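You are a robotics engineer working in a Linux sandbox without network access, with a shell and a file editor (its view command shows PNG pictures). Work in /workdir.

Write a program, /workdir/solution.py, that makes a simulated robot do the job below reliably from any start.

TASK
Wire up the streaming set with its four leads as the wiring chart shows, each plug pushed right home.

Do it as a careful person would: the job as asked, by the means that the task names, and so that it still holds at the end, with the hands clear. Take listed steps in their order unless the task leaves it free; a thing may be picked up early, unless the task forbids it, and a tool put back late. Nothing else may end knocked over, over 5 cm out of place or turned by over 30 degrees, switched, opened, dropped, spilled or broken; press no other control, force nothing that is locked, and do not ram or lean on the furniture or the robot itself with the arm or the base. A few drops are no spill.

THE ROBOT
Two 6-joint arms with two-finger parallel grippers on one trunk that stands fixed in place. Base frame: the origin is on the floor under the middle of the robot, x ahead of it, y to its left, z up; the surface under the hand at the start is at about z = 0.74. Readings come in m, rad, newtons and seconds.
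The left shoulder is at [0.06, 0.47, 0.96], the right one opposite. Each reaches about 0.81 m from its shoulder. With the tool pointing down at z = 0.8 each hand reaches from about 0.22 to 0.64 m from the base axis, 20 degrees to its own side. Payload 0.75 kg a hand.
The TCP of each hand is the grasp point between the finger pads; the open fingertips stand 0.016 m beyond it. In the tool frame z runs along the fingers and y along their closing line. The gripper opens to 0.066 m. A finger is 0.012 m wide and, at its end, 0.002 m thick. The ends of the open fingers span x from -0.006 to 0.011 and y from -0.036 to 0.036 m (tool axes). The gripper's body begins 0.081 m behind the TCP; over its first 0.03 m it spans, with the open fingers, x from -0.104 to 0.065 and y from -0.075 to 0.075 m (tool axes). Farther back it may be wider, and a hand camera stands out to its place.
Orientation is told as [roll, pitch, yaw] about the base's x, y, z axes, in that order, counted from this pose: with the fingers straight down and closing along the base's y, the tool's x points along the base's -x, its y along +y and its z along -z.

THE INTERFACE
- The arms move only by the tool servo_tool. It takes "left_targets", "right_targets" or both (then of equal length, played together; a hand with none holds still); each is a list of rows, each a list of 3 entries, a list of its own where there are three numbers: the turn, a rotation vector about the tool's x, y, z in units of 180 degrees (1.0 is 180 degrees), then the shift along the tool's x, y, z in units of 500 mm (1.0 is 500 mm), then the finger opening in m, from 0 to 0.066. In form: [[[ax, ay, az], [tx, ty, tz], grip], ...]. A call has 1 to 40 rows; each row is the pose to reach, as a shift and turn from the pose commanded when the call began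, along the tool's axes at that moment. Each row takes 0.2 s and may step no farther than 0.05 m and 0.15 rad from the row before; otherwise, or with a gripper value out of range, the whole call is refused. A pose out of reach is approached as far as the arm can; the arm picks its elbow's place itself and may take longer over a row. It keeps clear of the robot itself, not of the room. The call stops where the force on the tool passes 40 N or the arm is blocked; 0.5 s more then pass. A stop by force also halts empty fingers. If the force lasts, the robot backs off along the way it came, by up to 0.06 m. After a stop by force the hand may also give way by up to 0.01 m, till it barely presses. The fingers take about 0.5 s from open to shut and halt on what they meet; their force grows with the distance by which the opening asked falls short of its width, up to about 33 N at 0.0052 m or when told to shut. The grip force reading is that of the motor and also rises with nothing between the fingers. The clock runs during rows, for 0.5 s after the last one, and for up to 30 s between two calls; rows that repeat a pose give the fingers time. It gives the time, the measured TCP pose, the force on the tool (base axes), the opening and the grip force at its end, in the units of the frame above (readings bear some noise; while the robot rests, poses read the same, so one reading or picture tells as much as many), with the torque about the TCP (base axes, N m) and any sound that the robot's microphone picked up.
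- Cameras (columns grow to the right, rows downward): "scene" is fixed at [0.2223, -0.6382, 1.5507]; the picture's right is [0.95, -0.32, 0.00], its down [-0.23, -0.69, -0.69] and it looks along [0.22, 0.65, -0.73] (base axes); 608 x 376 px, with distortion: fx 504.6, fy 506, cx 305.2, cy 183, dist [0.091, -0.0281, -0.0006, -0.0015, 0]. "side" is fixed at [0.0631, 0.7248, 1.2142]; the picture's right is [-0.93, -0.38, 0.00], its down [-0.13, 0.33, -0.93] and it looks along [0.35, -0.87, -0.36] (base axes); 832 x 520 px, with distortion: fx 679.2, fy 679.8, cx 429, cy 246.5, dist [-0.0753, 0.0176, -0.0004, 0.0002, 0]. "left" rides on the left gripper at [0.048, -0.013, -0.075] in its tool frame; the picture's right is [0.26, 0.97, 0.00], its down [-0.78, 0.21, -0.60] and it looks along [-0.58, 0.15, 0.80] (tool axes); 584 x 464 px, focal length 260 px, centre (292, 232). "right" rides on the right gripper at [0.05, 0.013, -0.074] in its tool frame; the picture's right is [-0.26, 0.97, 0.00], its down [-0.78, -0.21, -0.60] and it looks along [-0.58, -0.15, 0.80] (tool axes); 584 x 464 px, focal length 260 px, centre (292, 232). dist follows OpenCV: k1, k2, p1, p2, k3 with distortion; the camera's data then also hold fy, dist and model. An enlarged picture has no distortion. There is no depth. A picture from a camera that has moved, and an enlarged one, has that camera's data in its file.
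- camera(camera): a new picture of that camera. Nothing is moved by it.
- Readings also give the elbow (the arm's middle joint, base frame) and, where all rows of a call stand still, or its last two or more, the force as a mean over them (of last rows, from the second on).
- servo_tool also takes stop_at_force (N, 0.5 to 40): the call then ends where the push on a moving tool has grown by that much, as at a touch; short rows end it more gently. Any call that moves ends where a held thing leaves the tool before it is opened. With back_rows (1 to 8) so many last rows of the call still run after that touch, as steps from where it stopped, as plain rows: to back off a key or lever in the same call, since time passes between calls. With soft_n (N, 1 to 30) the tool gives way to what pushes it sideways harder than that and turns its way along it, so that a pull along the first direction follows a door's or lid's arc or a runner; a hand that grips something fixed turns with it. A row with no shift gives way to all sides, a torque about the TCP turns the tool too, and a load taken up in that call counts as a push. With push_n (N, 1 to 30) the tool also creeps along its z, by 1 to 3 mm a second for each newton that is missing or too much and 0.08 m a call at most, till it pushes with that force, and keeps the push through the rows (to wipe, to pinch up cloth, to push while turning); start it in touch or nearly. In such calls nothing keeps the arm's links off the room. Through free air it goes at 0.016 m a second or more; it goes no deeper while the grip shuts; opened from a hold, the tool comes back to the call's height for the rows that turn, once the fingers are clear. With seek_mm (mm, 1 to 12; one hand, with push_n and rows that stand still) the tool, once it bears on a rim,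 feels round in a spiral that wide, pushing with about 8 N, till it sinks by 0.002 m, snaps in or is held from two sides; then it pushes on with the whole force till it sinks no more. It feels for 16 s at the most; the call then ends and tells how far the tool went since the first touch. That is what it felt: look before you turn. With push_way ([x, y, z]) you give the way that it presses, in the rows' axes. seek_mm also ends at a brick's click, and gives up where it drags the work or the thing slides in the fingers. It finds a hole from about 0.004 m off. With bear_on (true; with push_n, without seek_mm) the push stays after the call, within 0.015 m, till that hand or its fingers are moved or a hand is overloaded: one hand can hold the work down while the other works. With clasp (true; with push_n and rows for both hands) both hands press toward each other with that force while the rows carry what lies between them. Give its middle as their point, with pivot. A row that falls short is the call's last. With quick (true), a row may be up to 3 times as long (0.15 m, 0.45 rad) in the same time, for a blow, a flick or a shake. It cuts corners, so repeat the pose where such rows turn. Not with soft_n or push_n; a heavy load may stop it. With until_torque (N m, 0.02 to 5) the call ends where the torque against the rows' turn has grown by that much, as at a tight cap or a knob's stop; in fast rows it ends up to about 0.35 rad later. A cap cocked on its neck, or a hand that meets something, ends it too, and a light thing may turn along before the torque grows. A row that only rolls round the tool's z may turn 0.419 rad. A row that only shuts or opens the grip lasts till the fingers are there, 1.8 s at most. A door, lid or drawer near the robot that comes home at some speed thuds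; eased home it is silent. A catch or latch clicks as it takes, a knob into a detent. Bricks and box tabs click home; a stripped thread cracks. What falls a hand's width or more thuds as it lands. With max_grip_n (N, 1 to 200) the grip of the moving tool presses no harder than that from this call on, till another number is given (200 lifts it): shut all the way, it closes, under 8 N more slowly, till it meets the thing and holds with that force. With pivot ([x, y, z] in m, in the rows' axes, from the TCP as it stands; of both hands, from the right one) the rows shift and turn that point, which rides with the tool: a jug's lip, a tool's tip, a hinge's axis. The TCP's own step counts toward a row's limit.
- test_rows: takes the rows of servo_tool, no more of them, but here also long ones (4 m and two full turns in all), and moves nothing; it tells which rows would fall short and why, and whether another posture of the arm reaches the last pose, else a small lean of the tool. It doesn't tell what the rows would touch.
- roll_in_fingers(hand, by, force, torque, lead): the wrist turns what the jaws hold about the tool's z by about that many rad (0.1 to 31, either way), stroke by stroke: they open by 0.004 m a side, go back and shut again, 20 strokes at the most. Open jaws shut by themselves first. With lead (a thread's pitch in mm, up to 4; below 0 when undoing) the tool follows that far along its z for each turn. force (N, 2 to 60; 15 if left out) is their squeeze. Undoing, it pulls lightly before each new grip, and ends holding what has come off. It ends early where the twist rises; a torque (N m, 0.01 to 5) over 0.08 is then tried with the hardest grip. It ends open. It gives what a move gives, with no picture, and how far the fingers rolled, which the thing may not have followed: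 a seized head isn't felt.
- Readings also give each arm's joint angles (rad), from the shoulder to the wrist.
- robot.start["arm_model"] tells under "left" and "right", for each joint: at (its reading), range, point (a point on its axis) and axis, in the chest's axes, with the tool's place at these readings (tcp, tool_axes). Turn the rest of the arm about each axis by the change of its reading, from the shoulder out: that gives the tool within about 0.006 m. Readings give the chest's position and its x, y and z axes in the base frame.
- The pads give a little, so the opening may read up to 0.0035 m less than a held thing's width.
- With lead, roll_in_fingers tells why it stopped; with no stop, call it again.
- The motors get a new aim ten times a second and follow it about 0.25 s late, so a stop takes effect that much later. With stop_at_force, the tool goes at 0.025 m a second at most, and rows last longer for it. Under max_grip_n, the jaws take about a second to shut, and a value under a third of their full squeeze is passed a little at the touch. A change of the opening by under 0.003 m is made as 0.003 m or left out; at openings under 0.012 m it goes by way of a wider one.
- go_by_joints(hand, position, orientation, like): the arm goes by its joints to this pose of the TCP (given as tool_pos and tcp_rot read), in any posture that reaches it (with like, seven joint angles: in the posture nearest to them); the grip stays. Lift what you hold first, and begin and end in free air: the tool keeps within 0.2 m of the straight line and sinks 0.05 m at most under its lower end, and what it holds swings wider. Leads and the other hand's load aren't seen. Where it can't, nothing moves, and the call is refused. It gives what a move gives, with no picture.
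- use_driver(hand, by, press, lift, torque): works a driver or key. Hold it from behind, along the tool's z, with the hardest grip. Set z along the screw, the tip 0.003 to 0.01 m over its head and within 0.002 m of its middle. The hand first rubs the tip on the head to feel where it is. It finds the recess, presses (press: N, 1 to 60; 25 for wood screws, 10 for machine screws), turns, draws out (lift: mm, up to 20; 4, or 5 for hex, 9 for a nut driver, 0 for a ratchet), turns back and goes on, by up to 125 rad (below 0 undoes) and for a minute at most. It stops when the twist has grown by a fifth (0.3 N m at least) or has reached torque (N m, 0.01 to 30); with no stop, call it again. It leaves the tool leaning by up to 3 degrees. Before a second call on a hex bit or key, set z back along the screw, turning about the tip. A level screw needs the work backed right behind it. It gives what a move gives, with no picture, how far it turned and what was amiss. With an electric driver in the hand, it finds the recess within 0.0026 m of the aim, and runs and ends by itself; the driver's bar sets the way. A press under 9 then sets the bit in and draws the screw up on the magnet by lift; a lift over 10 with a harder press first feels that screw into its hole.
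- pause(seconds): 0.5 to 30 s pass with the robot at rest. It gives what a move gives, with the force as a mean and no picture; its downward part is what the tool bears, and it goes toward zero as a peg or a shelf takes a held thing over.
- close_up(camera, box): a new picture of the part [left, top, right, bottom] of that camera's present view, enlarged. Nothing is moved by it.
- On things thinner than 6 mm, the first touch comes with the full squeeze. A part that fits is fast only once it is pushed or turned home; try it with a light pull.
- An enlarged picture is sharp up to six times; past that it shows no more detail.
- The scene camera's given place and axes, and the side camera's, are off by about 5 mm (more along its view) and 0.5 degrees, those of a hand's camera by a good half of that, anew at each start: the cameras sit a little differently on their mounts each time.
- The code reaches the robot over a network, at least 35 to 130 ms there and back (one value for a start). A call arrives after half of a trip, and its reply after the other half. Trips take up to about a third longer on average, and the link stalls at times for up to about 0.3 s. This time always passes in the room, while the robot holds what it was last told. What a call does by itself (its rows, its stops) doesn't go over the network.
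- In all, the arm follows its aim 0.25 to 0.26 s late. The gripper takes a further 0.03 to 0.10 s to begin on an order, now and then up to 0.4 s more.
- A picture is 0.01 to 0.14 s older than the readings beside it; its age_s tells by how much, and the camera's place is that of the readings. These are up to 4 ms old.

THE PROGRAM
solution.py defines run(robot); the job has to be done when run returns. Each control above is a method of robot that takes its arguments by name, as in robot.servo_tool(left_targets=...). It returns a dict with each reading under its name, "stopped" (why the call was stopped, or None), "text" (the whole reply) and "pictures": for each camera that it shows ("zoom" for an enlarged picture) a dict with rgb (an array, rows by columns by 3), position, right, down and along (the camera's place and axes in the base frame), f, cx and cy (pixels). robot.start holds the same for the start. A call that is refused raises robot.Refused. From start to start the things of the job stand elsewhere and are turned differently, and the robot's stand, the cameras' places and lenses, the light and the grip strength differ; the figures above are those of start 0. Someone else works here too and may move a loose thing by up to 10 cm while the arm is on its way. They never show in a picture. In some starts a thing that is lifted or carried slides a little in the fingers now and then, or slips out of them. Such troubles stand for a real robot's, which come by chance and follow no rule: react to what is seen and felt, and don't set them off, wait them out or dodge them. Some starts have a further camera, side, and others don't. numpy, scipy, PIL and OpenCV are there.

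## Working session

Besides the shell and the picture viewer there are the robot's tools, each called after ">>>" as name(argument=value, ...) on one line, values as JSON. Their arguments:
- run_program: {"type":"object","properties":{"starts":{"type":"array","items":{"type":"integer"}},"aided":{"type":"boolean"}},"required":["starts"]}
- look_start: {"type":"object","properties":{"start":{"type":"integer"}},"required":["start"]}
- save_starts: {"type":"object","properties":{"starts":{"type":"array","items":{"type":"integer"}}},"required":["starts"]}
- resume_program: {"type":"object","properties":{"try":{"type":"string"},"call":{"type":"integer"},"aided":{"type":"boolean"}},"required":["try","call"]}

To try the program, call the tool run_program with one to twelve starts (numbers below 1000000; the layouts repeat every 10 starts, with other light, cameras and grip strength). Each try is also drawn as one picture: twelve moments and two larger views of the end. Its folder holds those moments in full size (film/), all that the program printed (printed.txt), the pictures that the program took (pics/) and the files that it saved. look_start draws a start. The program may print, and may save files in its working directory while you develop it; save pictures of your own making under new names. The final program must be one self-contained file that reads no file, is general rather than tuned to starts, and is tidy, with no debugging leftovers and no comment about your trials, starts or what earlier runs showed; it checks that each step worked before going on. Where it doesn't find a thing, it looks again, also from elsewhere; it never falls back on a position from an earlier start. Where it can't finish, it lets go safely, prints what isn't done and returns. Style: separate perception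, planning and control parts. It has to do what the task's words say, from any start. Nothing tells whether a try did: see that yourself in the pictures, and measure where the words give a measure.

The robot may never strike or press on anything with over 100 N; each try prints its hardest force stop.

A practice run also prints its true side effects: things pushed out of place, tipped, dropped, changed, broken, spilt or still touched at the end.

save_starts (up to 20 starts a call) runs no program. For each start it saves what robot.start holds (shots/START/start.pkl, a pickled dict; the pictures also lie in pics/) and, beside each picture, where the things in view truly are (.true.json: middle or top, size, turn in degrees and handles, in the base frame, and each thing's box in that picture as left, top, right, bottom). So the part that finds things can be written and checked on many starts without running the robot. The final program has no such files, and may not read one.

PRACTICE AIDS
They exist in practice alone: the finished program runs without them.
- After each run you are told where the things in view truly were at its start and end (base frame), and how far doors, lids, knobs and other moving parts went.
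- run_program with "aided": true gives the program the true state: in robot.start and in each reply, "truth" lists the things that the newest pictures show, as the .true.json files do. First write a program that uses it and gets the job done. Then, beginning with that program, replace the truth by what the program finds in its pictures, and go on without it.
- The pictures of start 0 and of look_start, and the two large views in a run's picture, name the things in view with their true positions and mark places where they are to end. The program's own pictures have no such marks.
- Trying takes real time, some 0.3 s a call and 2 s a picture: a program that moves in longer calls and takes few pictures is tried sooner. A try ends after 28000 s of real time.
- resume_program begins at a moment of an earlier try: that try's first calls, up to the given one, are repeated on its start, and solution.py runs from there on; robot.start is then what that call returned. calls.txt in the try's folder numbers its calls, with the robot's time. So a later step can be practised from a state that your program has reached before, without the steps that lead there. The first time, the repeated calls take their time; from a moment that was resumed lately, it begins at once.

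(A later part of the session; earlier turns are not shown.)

>>> run_program(starts=[0])

```text
start 0: the program ran to its end; ended at 13 s after 14 calls; force stops 0; side effects: none; picture: runs/002_start0/film.png
truly, at the start (base frame, m): video lead middle [0.271, 0.126, 0.743]; video plug middle [0.389, 0.165, 0.745], turned -85.0 degrees; video plug middle [0.394, 0.109, 0.745], turned -85.0 degrees; network lead middle [0.326, 0.031, 0.743]; network plug middle [0.452, 0.03, 0.746], turned -104.0 degrees; network plug middle [0.438, -0.025, 0.746], turned -104.0 degrees; sound lead middle [0.303, -0.119, 0.745]; sound plug middle [0.408, -0.071, 0.745], turned -84.0 degrees; sound plug middle [0.436, -0.112, 0.745], turned -79.0 degrees; usb lead middle [0.299, -0.157, 0.743]; usb plug middle [0.424, -0.178, 0.745], turned -108.0 degrees; usb plug middle [0.396, -0.226, 0.745], turned -110.0 degrees; game cartridge middle [0.325, 0.365, 0.748], turned -6.0 degrees; portable drive middle [0.455, 0.365, 0.748], turned 5.0 degrees; brown postal box right front ear middle [0.288, 0.469, 0.741], turned to -0.0 degrees (shut 90.0, open 0.0); brown postal box right side middle [0.378, 0.469, 0.741], turned to 0.0 degrees (shut 90.0, open 0.0)
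truly, at the end (base frame, m): video lead middle [0.271, 0.126, 0.743]; video plug middle [0.389, 0.165, 0.745], turned -85.0 degrees; video plug middle [0.394, 0.109, 0.745], turned -85.0 degrees; network lead middle [0.326, 0.031, 0.743]; network plug middle [0.452, 0.03, 0.746], turned -104.0 degrees; network plug middle [0.438, -0.025, 0.746], turned -104.0 degrees; sound lead middle [0.303, -0.119, 0.745]; sound plug middle [0.408, -0.071, 0.745], turned -84.0 degrees; sound plug middle [0.436, -0.112, 0.745], turned -79.0 degrees; usb lead middle [0.299, -0.157, 0.743]; usb plug middle [0.424, -0.178, 0.745], turned -108.0 degrees; usb plug middle [0.396, -0.226, 0.745], turned -110.0 degrees; portable drive middle [0.455, 0.365, 0.748], turned 5.0 degrees; worn stick module middle [0.405, -0.39, 0.757], turned -90.0 degrees; game cartridge middle [0.325, 0.365, 0.748], turned -6.0 degrees; brown postal box right side middle [0.378, 0.469, 0.741], turned to 0.0 degrees (shut 90.0, open 0.0)
truly, parts that move: brown postal box right front ear turns from 90 (shut) to 0 (open) degrees: -0 at the start, -0 to -0 on the way, -0 at the end; brown postal box right side turns from 90 (shut) to 0 (open) degrees: 0 at the start, 0 to 0 on the way, 0 at the end
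['Refused', '_answer', '_n', 'start']
right cmd [ 0.36 -0.3   1.  ] err [ 0.0004  0.0011 -0.0017] [ 0.23  0.52 -0.17] None [5.4, 2.4, 1.2] [] 2.056806802749634 2.2
time_s: 2.2
left_tool_pos: [0.3286, 0.1297, 0.9912]
left_tcp_rot: [0.017, 0.016, -0.004]
left_wrist_force: [-2.8, 2.5, -1.0]
left_torque: [-0.09, 0.0, -0.01]
left_finger_gap: 0.066
left_grasp_force: 0.0
left_joint angles: [0.902, 0.284, 0.0, 1.422, 0.002, 1.461, 0.897]
left_elbow: [0.1482, 0.3591, 1.2311]
right_tool_pos: [0.3604, -0.2989, 0.9983]
right_tcp_rot: [0.004, 0.009, -0.003]
right_wrist_force: [5.4, 2.4, 1.2]
right_torque: [-0.04, 0.06, -0.03]
right_finger_gap: 0.066
right_grasp_force: 0.0
right_joint angles: [0.513, -0.017, 0.0, 1.801, 0.007, 1.367, 0.513]
right_elbow: [0.107, -0.4431, 1.261]
right joints allow a turn about the tool's z of: [2.443, -3.491]
chest position: [0.0, -0.0002, 0.96]
chest axes: [[1.0, 0.0, 0.0], [0.0, 1.0, 0.0], [0.0, 0.0, 1.0]] dict_keys(['stopped', 'text', 'time_s', 'left_tool_pos', 'left_tcp_rot', 'left_wrist_force', 'left_torque', 'left_finger_gap', 'left_grasp_force', 'left_joint angles', 'left_elbow', 'right_tool_pos', 'right_tcp_rot', 'right_wrist_force', 'right_torque', 'right_finger_gap', 'right_grasp_force', 'right_joint angles', 'right_elbow', "right joints allow a turn about the tool's z of", 'chest position', 'chest axes', 'pictures'])
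left cmd [0.4  0.12 0.9 ] err [-0.0051 -0.0003  0.0012] [ 0.23  0.29 -0.  ] None [-5.5, 6.0, -0.3] [] 1.4037408828735352 3.6
left cmd [0.45 0.1  0.8 ] err [-0.0043 -0.0012  0.0021] [ 0.17  0.4  -0.12] None [-5.4, 5.7, 1.3] [] 1.2830283641815186 5.0
2.90 times; it has an f, cx and cy of its own {'position': array([0.399 , 0.0857, 0.8765]), 'right': array([-0.2534,  0.9673,  0.0043]), 'down': array([0.7785, 0.2014, 0.5945]), 'along': array([ 0.5743,  0.154 , -0.8041]), 'f': 755.4, 'cx': 268.8, 'cy': 324.8, 'age_s': 0.047, 'rgb': (464, 584, 3)}
left cmd [0.45 0.   0.8 ] err [0.0028 0.0104 0.0114] [-0.57 -0.51 -0.29] None [-5.0, 6.4, 3.9] [] 1.6510958671569824 6.7
left cmd [0.4  0.25 1.  ] err [ 0.0004  0.0109 -0.0033] [-0.4   0.11  0.29] None [5.7, -4.0, 1.4] [] 2.711831569671631 9.7
right cmd [ 0.44 -0.12  0.9 ] err [-0.0017 -0.0014 -0.0004] [0.11 0.46 0.11] None [-5.2, -5.3, -1.6] [] 2.1364548206329346 11.8
right cmd [ 0.44 -0.12  0.8 ] err [0.0023 0.0027 0.0053] [ 0.52 -0.11  0.  ] None [0.9, -0.8, 2.3] [] 2.09863543510437 13.2
```

```bash
cd /workdir; ls -R runs/002_start0; cat runs/002_start0/calls.txt; cat > mont.py <<'EOF'
import sys,cv2,numpy as np
def mont(ims,cols,out,scale=1):
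    h=max(i.shape[0] for i in ims);w=max(i.shape[1] for i in ims)
    ims=[cv2.copyMakeBorder(i,0,h-i.shape[0],0,w-i.shape[1],0) for i in ims]
    while len(ims)%cols: ims.append(ims[0]*0)
    m=np.vstack([np.hstack(ims[i:i+cols]) for i in range(0,len(ims),cols)])
    if scale!=1: m=cv2.resize(m,None,fx=scale,fy=scale,interpolation=cv2.INTER_AREA if scale<1 else cv2.INTER_CUBIC)
    cv2.imwrite(out,m)
if __name__=='__main__':
    ims=[]
    for f in sys.argv[3:]:
        im=cv2.imread(f); cv2.putText(im,f.split('/')[-1][:-4],(4,14),0,0.5,(255,0,255),1); ims.append(im)
    mont(ims,int(sys.argv[1]),'v/a.png',float(sys.argv[2]))
EOF
python3 mont.py 3 1 runs/002_start0/pics/0[0-9][1-9]*.png runs/002_start0/pics/010*.png
```

```text
runs/002_start0:
calls.txt
film
film.png
out.pkl
pics
printed.txt
solution.py

runs/002_start0/film:
00_0s.png
01_0s.png
02_5s.png
03_5s.png
04_5s.png
05_5s.png
06_12s.png
07_12s.png
08_12s.png
09_12s.png
10_13s.png
11_13s.png

runs/002_start0/pics:
000_left.json
000_left.png
000_right.json
000_right.png
000_scene.json
000_scene.png
000_side.json
000_side.png
003_left.json
003_left.png
006_left.json
006_left.png
007_zoom.json
007_zoom.png
009_left.json
009_left.png
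010_zoom.json
010_zoom.png
015_right.json
015_right.png
016_zoom.json
016_zoom.png
1 2.2 s servo_tool
2 3.6 s servo_tool
3 3.6 s camera
4 5.0 s servo_tool
5 5.1 s camera
6 5.2 s close_up
7 6.7 s servo_tool
8 6.8 s camera
9 6.9 s close_up
10 9.7 s servo_tool
11 11.8 s servo_tool
12 13.2 s servo_tool
13 13.3 s camera
14 13.3 s close_up
```

View /workdir/v/a.png

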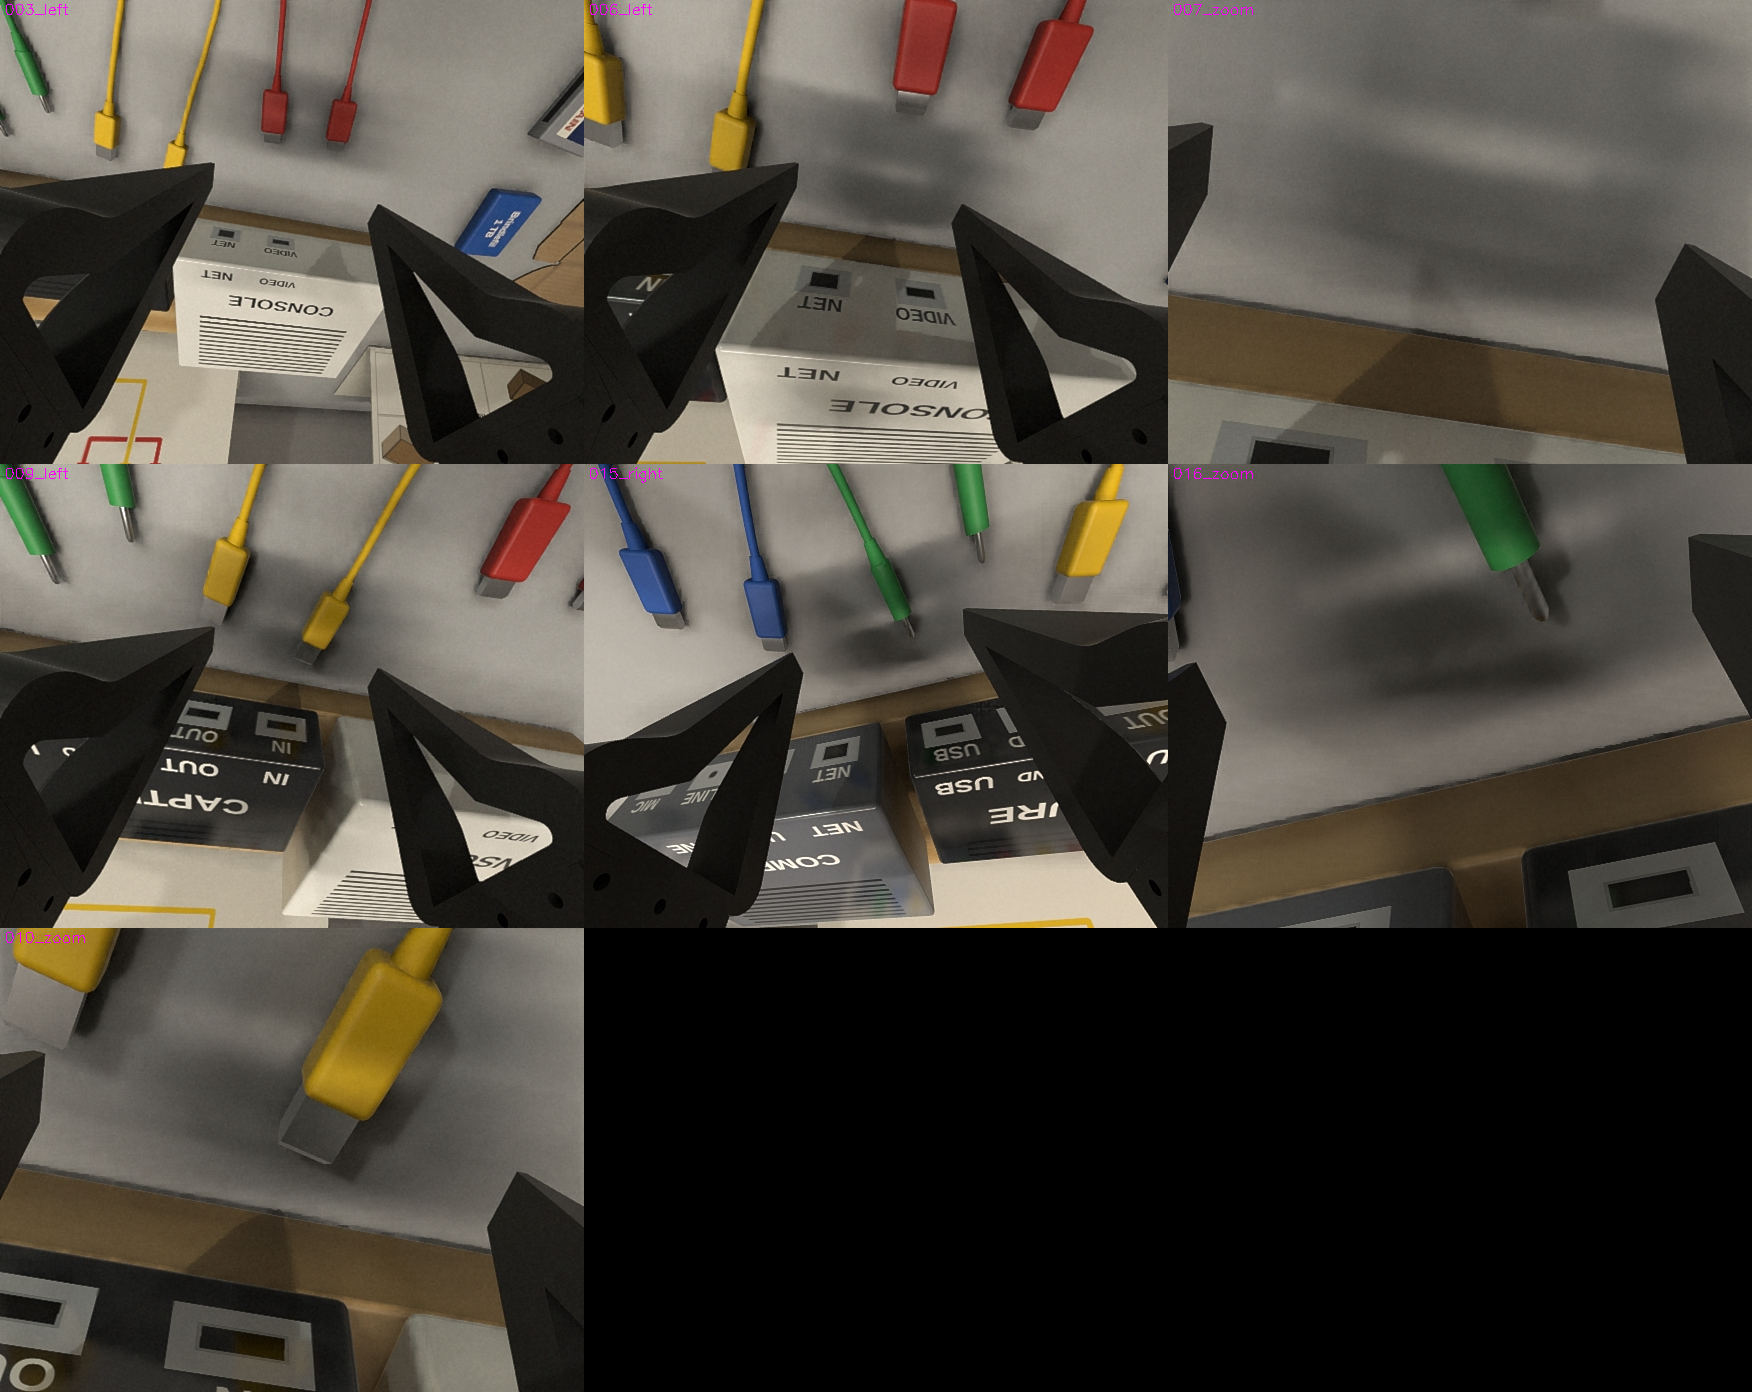

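```bash
cd /workdir; cat > armlib.py <<'EOF'
import numpy as np, time, pickle, cv2
from scipy.spatial.transform import Rotation as Rot
R0=np.diag([-1.,1.,-1.])
def Rof(rpy): return Rot.from_euler('xyz',rpy).as_matrix()@R0
def Rd(r,p,y): return Rof(np.radians([r,p,y]))
class Arm:
    def __init__(s,robot,h):
        s.r=robot;s.h=h;s.last=robot.start;s.p,s.R=s.read();s.g=0.066
    def read(s):
        return np.array(s.last[s.h+'_tool_pos']),Rof(s.last[s.h+'_tcp_rot'])
    def move(s,p,R,g=None,step=0.03,hold=0,**k):
        if g is not None: s.g=g
        d=s.R.T@(np.array(p)-s.p); rv=Rot.from_matrix(s.R.T@R).as_rotvec()
        n=int(max(1,np.ceil(np.linalg.norm(d)/step),np.ceil(np.linalg.norm(rv)/0.12)))
        rows=[[list(rv*i/n/np.pi),list(d*i/n/0.5),s.g] for i in range(1,n+1)]
        rows+=[rows[-1]]*hold
        s.last=s.r.servo_tool(**{s.h+'_targets':rows},**k)
        s.p=np.array(p);s.R=R
        pp,RR=s.read()
        print(s.h,'cmd',np.round(p,4),'err',np.round((pp-s.p)*1000,1),np.round(np.degrees(Rot.from_matrix(RR@R.T).as_rotvec()),2),s.last['stopped'],s.last[s.h+'_wrist_force'],s.last[s.h+'_finger_gap'],s.last[s.h+'_grasp_force'],s.last['time_s'])
        return s.last
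EOF
cat armlib.py > solution.py; cat >> solution.py <<'EOF'
def run(robot):
    L=Arm(robot,'left');Rr=Arm(robot,'right')
    out=[]
    def shot(a,box=None):
        r=robot.camera(camera=a.h) if box is None else robot.close_up(camera=a.h,box=box)
        out.append((a.h,a.last,list(r['pictures'].values())[0]))
    Rr.move([0.33,-0.35,1.0],R0)
    for y in [0.16,0.11,0.06,0.01,-0.04]:
        L.move([0.42,y,0.82],Rd(0,-20,0)); shot(L); shot(L,[146,60,438,292])
    L.move([0.40,0.05,0.92],Rd(0,-15,0)); shot(L)
    L.move([0.42,0.10,0.84],Rd(0,-15,-30)); shot(L); shot(L,[146,60,438,292])
    L.move([0.35,0.33,1.0],R0)
    for y in [-0.2,-0.16,-0.12,-0.07,-0.02]:
        Rr.move([0.41,y,0.82],Rd(0,-20,0)); shot(Rr); shot(Rr,[146,60,438,292])
    Rr.move([0.40,-0.08,0.92],Rd(0,-15,0)); shot(Rr)
    Rr.move([0.40,-0.15,0.84],Rd(0,-15,30)); shot(Rr); shot(Rr,[146,60,438,292])
    Rr.move([0.36,-0.05,1.05],Rd(0,-20,0)); shot(Rr)
    pickle.dump(out,open('out.pkl','wb'))
EOF
```

```text
(no output)
```

>>> run_program(starts=[0])

```text
start 0: the program ran to its end; ended at 27 s after 44 calls; force stops 0; side effects: none; picture: runs/003_start0/film.png
truly, at the start (base frame, m): video lead middle [0.271, 0.126, 0.743]; video plug middle [0.389, 0.165, 0.745], turned -85.0 degrees; video plug middle [0.394, 0.109, 0.745], turned -85.0 degrees; network lead middle [0.326, 0.031, 0.743]; network plug middle [0.452, 0.03, 0.746], turned -104.0 degrees; network plug middle [0.438, -0.025, 0.746], turned -104.0 degrees; sound lead middle [0.303, -0.119, 0.745]; sound plug middle [0.408, -0.071, 0.745], turned -84.0 degrees; sound plug middle [0.436, -0.112, 0.745], turned -79.0 degrees; usb lead middle [0.299, -0.157, 0.743]; usb plug middle [0.424, -0.178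, 0.745], turned -108.0 degrees; usb plug middle [0.396, -0.226, 0.745], turned -110.0 degrees; game cartridge middle [0.325, 0.365, 0.748], turned -6.0 degrees; portable drive middle [0.455, 0.365, 0.748], turned 5.0 degrees; brown postal box right front ear middle [0.288, 0.469, 0.741], turned to -0.0 degrees (shut 90.0, open 0.0); brown postal box right side middle [0.378, 0.469, 0.741], turned to 0.0 degrees (shut 90.0, open 0.0)
truly, at the end (base frame, m): video lead middle [0.271, 0.126, 0.743]; video plug middle [0.389, 0.165, 0.745], turned -85.0 degrees; video plug middle [0.394, 0.109, 0.745], turned -85.0 degrees; network lead middle [0.326, 0.031, 0.743]; network plug middle [0.452, 0.03, 0.746], turned -104.0 degrees; network plug middle [0.438, -0.025, 0.746], turned -104.0 degrees; sound lead middle [0.303, -0.119, 0.745]; sound plug middle [0.408, -0.071, 0.745], turned -84.0 degrees; sound plug middle [0.436, -0.112, 0.745], turned -79.0 degrees; usb lead middle [0.299, -0.157, 0.743]; usb plug middle [0.424, -0.178, 0.745], turned -108.0 degrees; usb plug middle [0.396, -0.226, 0.745], turned -110.0 degrees; game cartridge middle [0.325, 0.365, 0.748], turned -6.0 degrees; portable drive middle [0.455, 0.365, 0.748], turned 5.0 degrees; brown postal box right side middle [0.378, 0.469, 0.741], turned to 0.0 degrees (shut 90.0, open 0.0); brown postal box right front ear middle [0.288, 0.469, 0.741], turned to -0.0 degrees (shut 90.0, open 0.0)
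truly, parts that move: brown postal box right front ear turns from 90 (shut) to 0 (open) degrees: -0 at the start, -0 to -0 on the way, -0 at the end; brown postal box right side turns from 90 (shut) to 0 (open) degrees: 0 at the start, 0 to 0 on the way, 0 at the end; brown postal box right back ear turns from 90 (shut) to 0 (open) degrees: 0 at the start, 0 to 0 on the way, 0 at the end
right cmd [ 0.33 -0.35  1.  ] err [ 0.4  1.1 -1.4] [ 0.11  0.4  -0.11] None [5.2, 1.9, 1.2] 0.066 0.0 2.4
left cmd [0.42 0.16 0.82] err [ 0.1 -5.3  7.2] [-0.86 -0.11 -0.43] None [0.8, -0.3, 2.3] 0.066 0.1 4.4
left cmd [0.42 0.11 0.82] err [-0.6  2.3  2.2] [ 0.11  0.   -0.25] None [-2.6, 5.2, 1.2] 0.066 0.1 5.5
left cmd [0.42 0.06 0.82] err [-0.2  2.1  1.6] [ 0.16  0.   -0.23] None [-3.6, 5.5, 1.2] 0.066 0.0 6.6
left cmd [0.42 0.01 0.82] err [0.2 2.1 0.2] [ 0.16  0.   -0.17] None [-5.6, 8.0, 0.9] 0.066 0.0 7.8
left cmd [ 0.42 -0.04  0.82] err [ 1.4  2.1 -0.2] [0.16 0.   0.35] None [-5.9, 10.9, 1.3] 0.066 0.1 8.8
left cmd [0.4  0.05 0.92] err [ 0.  -3.2 -9. ] [ 0.5  -0.01  0.36] None [5.8, -8.0, -0.8] 0.066 0.0 10.6
left cmd [0.42 0.1  0.84] err [-0.5 -1.9 -4.7] [0.04 0.29 0.18] None [4.3, -5.0, -2.5] 0.066 0.1 12.4
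left cmd [0.35 0.33 1.  ] err [ 1.6 -3.4 -1.5] [-0.57  0.23 -0.11] None [4.6, -3.0, 0.7] 0.066 0.2 15.1
right cmd [ 0.41 -0.2   0.82] err [-2.5 -3.1  1.6] [ 0.27  0.46 -0.02] None [-2.9, -3.8, 0.6] 0.066 0.1 17.5
right cmd [ 0.41 -0.16  0.82] err [-1.6 -2.2  0.3] [0.16 0.29 0.17] None [-2.5, -3.0, 0.9] 0.066 0.1 18.6
right cmd [ 0.41 -0.12  0.82] err [-1.2 -2.   1. ] [0.11 0.29 0.15] None [-3.1, -4.9, 0.5] 0.066 0.1 19.7
right cmd [ 0.41 -0.07  0.82] err [-1.2 -2.6  0. ] [-0.    0.29  0.17] None [-3.6, -5.5, 0.2] 0.066 0.0 20.8
right cmd [ 0.41 -0.02  0.82] err [-0.9 -2.4  0.4] [-0.11  0.29  0.13] None [-4.5, -6.6, 1.4] 0.066 0.1 21.9
right cmd [ 0.4  -0.08  0.92] err [-0.1  3.2 -8.5] [-0.28  0.56  0.04] None [4.6, 6.5, -0.3] 0.066 0.0 23.4
right cmd [ 0.4  -0.15  0.84] err [-1.4  1.8 -4.8] [-0.6   0.83 -0.35] None [3.6, 4.6, -2.6] 0.066 0.0 25.0
right cmd [ 0.36 -0.05  1.05] err [-1.2 -2.1 -0.2] [-0.11  0.52  0.19] None [-3.7, -7.0, -2.0] 0.066 0.1 27.3
```

```bash
cd /workdir; python3 -c "
import pickle,cv2
from mont import mont
o=pickle.load(open('runs/003_start0/out.pkl','rb'))
ims=[]
for i,(h,l,p) in enumerate(o):
    im=p['rgb'][::-1,::-1,::-1].copy(); cv2.putText(im,str(i),(4,14),0,0.5,(255,0,255),1); ims.append(im)
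mont([ims[i] for i in [1,3,5,7,9,10,14,16,18]],3,'v/a.png')
mont([ims[i] for i in [20,22,23,24,25,26]],3,'v/b.png')
"
```

```text
(no output)
```

View /workdir/v/a.png

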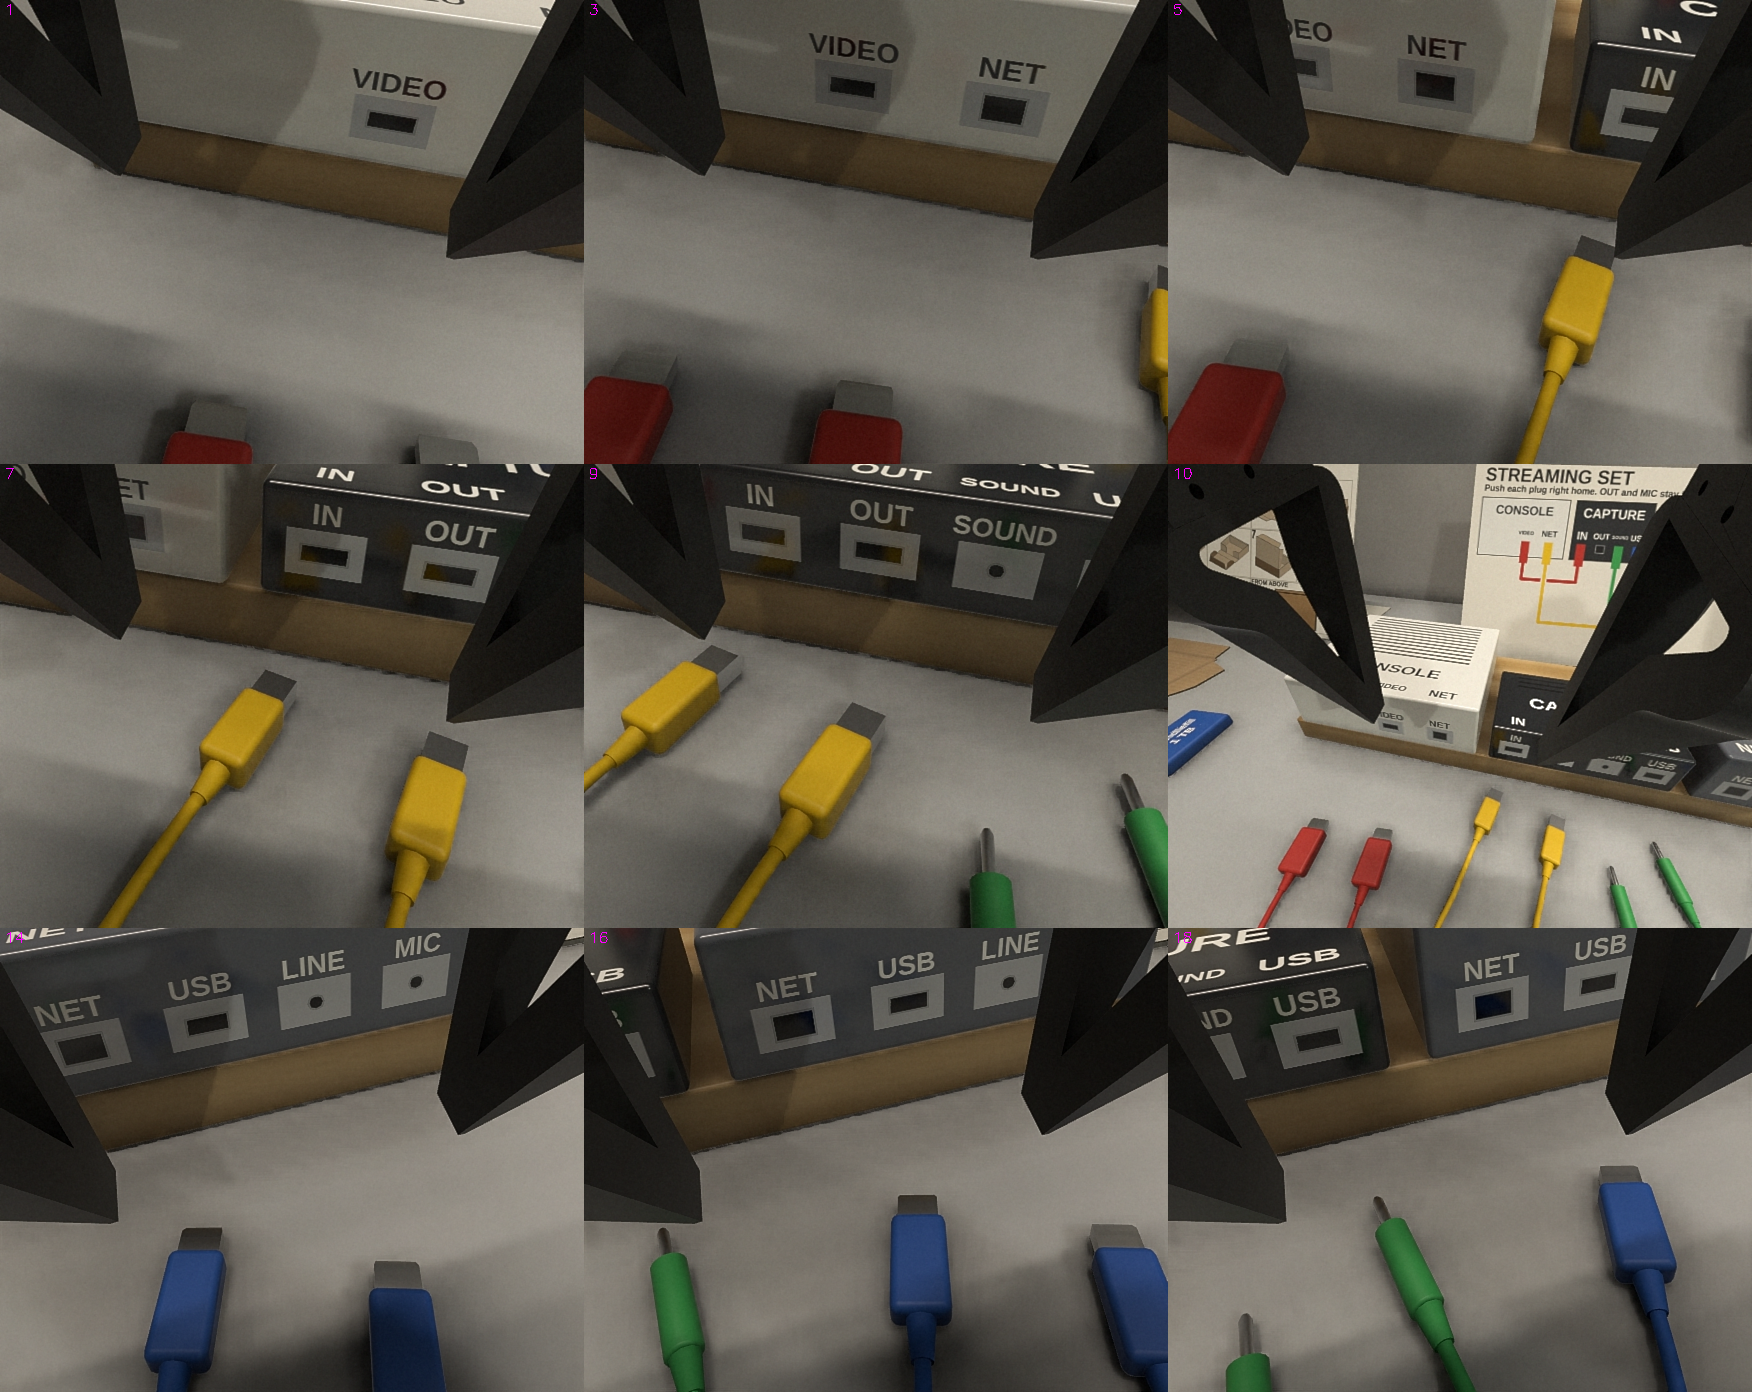

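View /workdir/v/b.png

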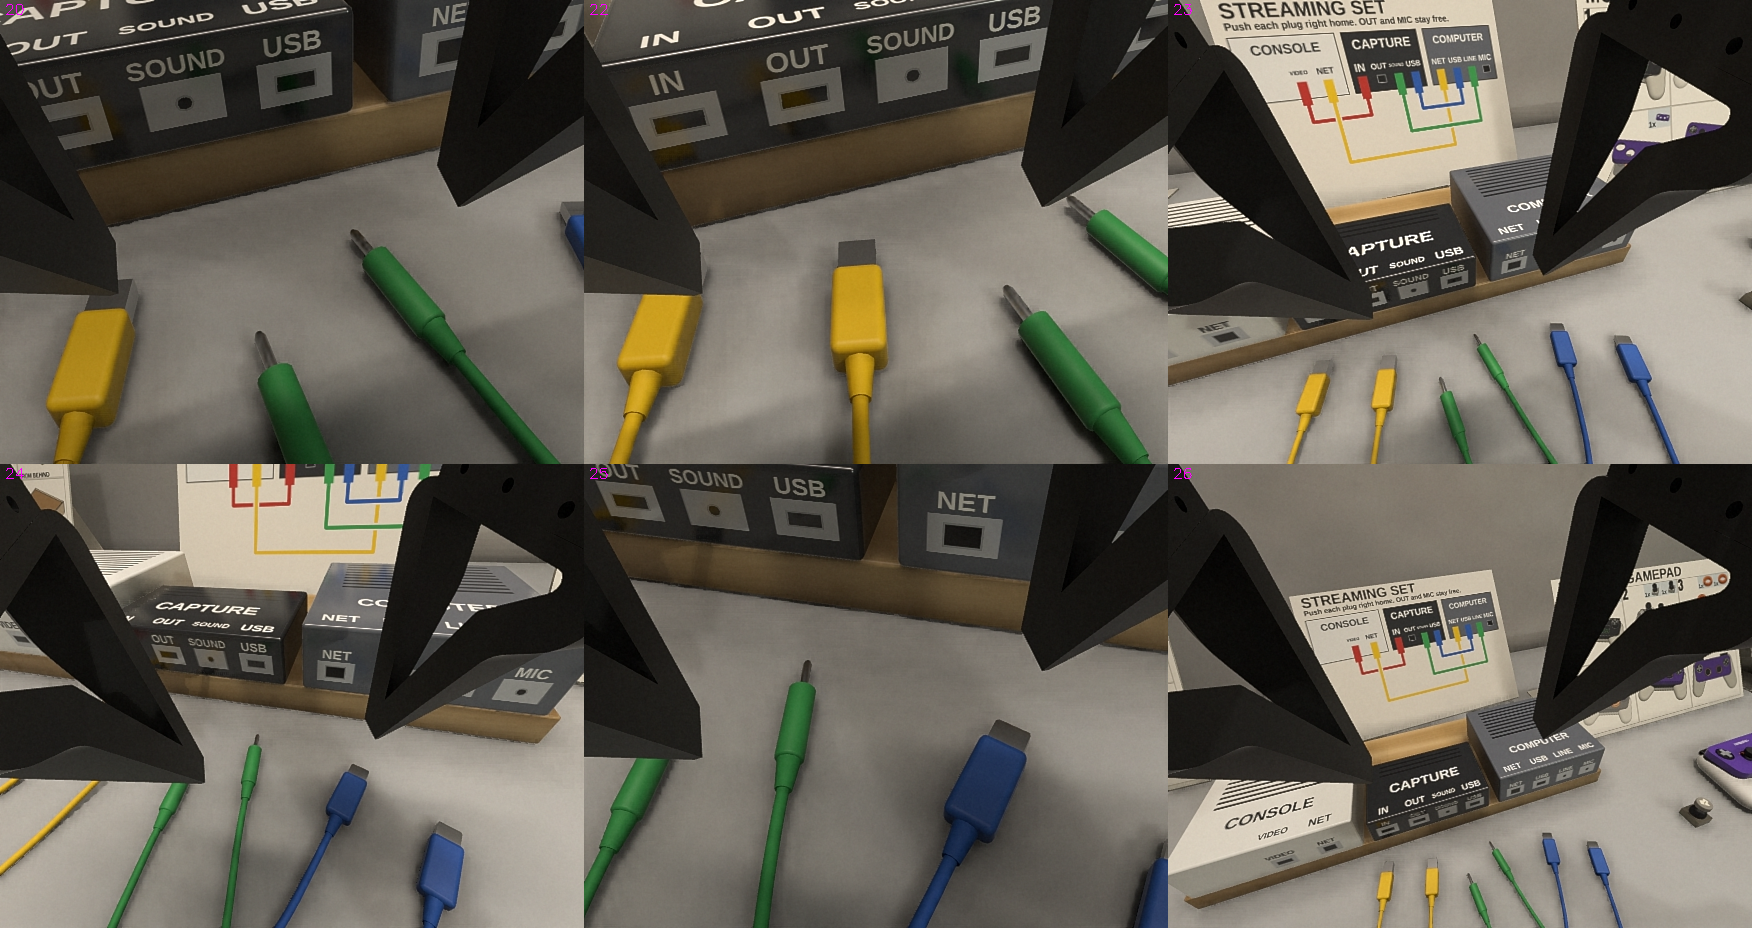

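```bash
cd /workdir; cat > ba0.py <<'EOF'
import pickle,cv2,numpy as np
from scipy.optimize import least_squares
from scipy.spatial.transform import Rotation as Rot
o=pickle.load(open('runs/003_start0/out.pkl','rb'))
# port centres, rotated-tile coordinates
obs={1:{0:(391,122)},3:{0:(268,87),1:(420,110)},5:{1:(267,86)},7:{2:(325,91),3:(450,111)},9:{2:(178,70),3:(294,87),4:(412,107)},
10:{0:(222,262),1:(272,272),2:(346,285),4:(438,302),5:(488,311)},
14:{6:(83,123),7:(208,95),8:(316,74),9:(416,53)},16:{6:(211,96),7:(325,73),8:(424,54)},18:{5:(150,112),6:(325,76),7:(429,57)},
20:{4:(184,102),5:(294,80)},22:{2:(94,122),3:(220,98),4:(329,75),5:(428,55)},23:{1:(56,338),4:(245,290),5:(286,279),6:(346,264)},
24:{3:(169,191),4:(211,196),5:(256,200),6:(335,208),9:(521,228)},25:{3:(47,38),4:(130,46),5:(221,56),6:(379,73)},
26:{0:(117,397),1:(162,383),2:(219,365),3:(251,356),4:(279,347),5:(307,339),6:(347,327),7:(372,319),8:(396,312),9:(419,305)}}
def cam(p): return np.array([p['right'],p['down'],p['along']]).T,np.array(p['position'])
def res(x):
    P=np.array([[x[0]+x[1]*x[3+i],x[3+i],x[2]] for i in range(10)])
    r=[]
    for k,d in obs.items():
        h,l,p=o[k];R,t=cam(p)
        e=x[13:19] if h=='left' else x[19:25]
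        R=Rot.from_rotvec(e[:3]).as_matrix()@R;t=t+e[3:]
        for i,(u,v) in d.items():
            q=R.T@(P[i]-t)
            r+=[(q[0]/q[2]-(583-u-p['cx'])/p['f'])*260,(q[1]/q[2]-(463-v-p['cy'])/p['f'])*260]
    r+=list(x[13:]*np.tile([20,20,20,200,200,200],2))
    return r
x0=np.r_[0.52,0,0.77,np.linspace(0.15,-0.2,10),np.zeros(12)]
s=least_squares(res,x0);print(s.x.round(4),np.std(s.fun),np.diff(s.x[3:13]).round(4))
EOF
python3 ba0.py
```

```text
[ 0.4943 -0.0191  0.7862  0.1373  0.0878  0.0185 -0.0223 -0.0606 -0.0993
 -0.1598 -0.2    -0.239  -0.2797  0.0268 -0.0031 -0.0233 -0.0038  0.0029
 -0.0028 -0.0293 -0.0029 -0.0184  0.0038 -0.0029  0.0028] 0.9640204761915058 [-0.0496 -0.0693 -0.0408 -0.0383 -0.0387 -0.0605 -0.0402 -0.0389 -0.0407]
```

```bash
cd /workdir; cat >> ba0.py <<'EOF'
x=s.x
Rs=Rot.from_euler('z',-np.arctan(x[1])).as_matrix(); ts=np.array([x[0],0,x[2]])
poses={}
from mont import mont
ims=[]
for k,(h,l,p) in enumerate(o):
    R,t=cam(p);e=x[13:19] if h=='left' else x[19:25]
    R=Rot.from_rotvec(e[:3]).as_matrix()@R;t=t+e[3:]
    poses[k]=(Rs.T@R,Rs.T@(t-ts))
    if k in(0,2,6,10,13,15,21,26):
        Y,Z=np.meshgrid(np.arange(0.27,-0.33,-1/3000),np.arange(0.035,-0.05,-1/3000))
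        P=np.stack([0*Y,Y,Z],-1)@Rs.T+ts
        q=(P-t)@R
        im=cv2.remap(p['rgb'][...,::-1].copy(),(q[...,0]/q[...,2]*p['f']+p['cx']).astype('f4'),(q[...,1]/q[...,2]*p['f']+p['cy']).astype('f4'),cv2.INTER_CUBIC)
        im=np.clip(im*1.6,0,255).astype('u1')
        ims.append(im)
mont(ims,1,'v/a.png')
pickle.dump(poses,open('poses0.pkl','wb'))
EOF
python3 ba0.py
```

```text
[ 0.4943 -0.0191  0.7862  0.1373  0.0878  0.0185 -0.0223 -0.0606 -0.0993
 -0.1598 -0.2    -0.239  -0.2797  0.0268 -0.0031 -0.0233 -0.0038  0.0029
 -0.0028 -0.0293 -0.0029 -0.0184  0.0038 -0.0029  0.0028] 0.9640204761915058 [-0.0496 -0.0693 -0.0408 -0.0383 -0.0387 -0.0605 -0.0402 -0.0389 -0.0407]
```

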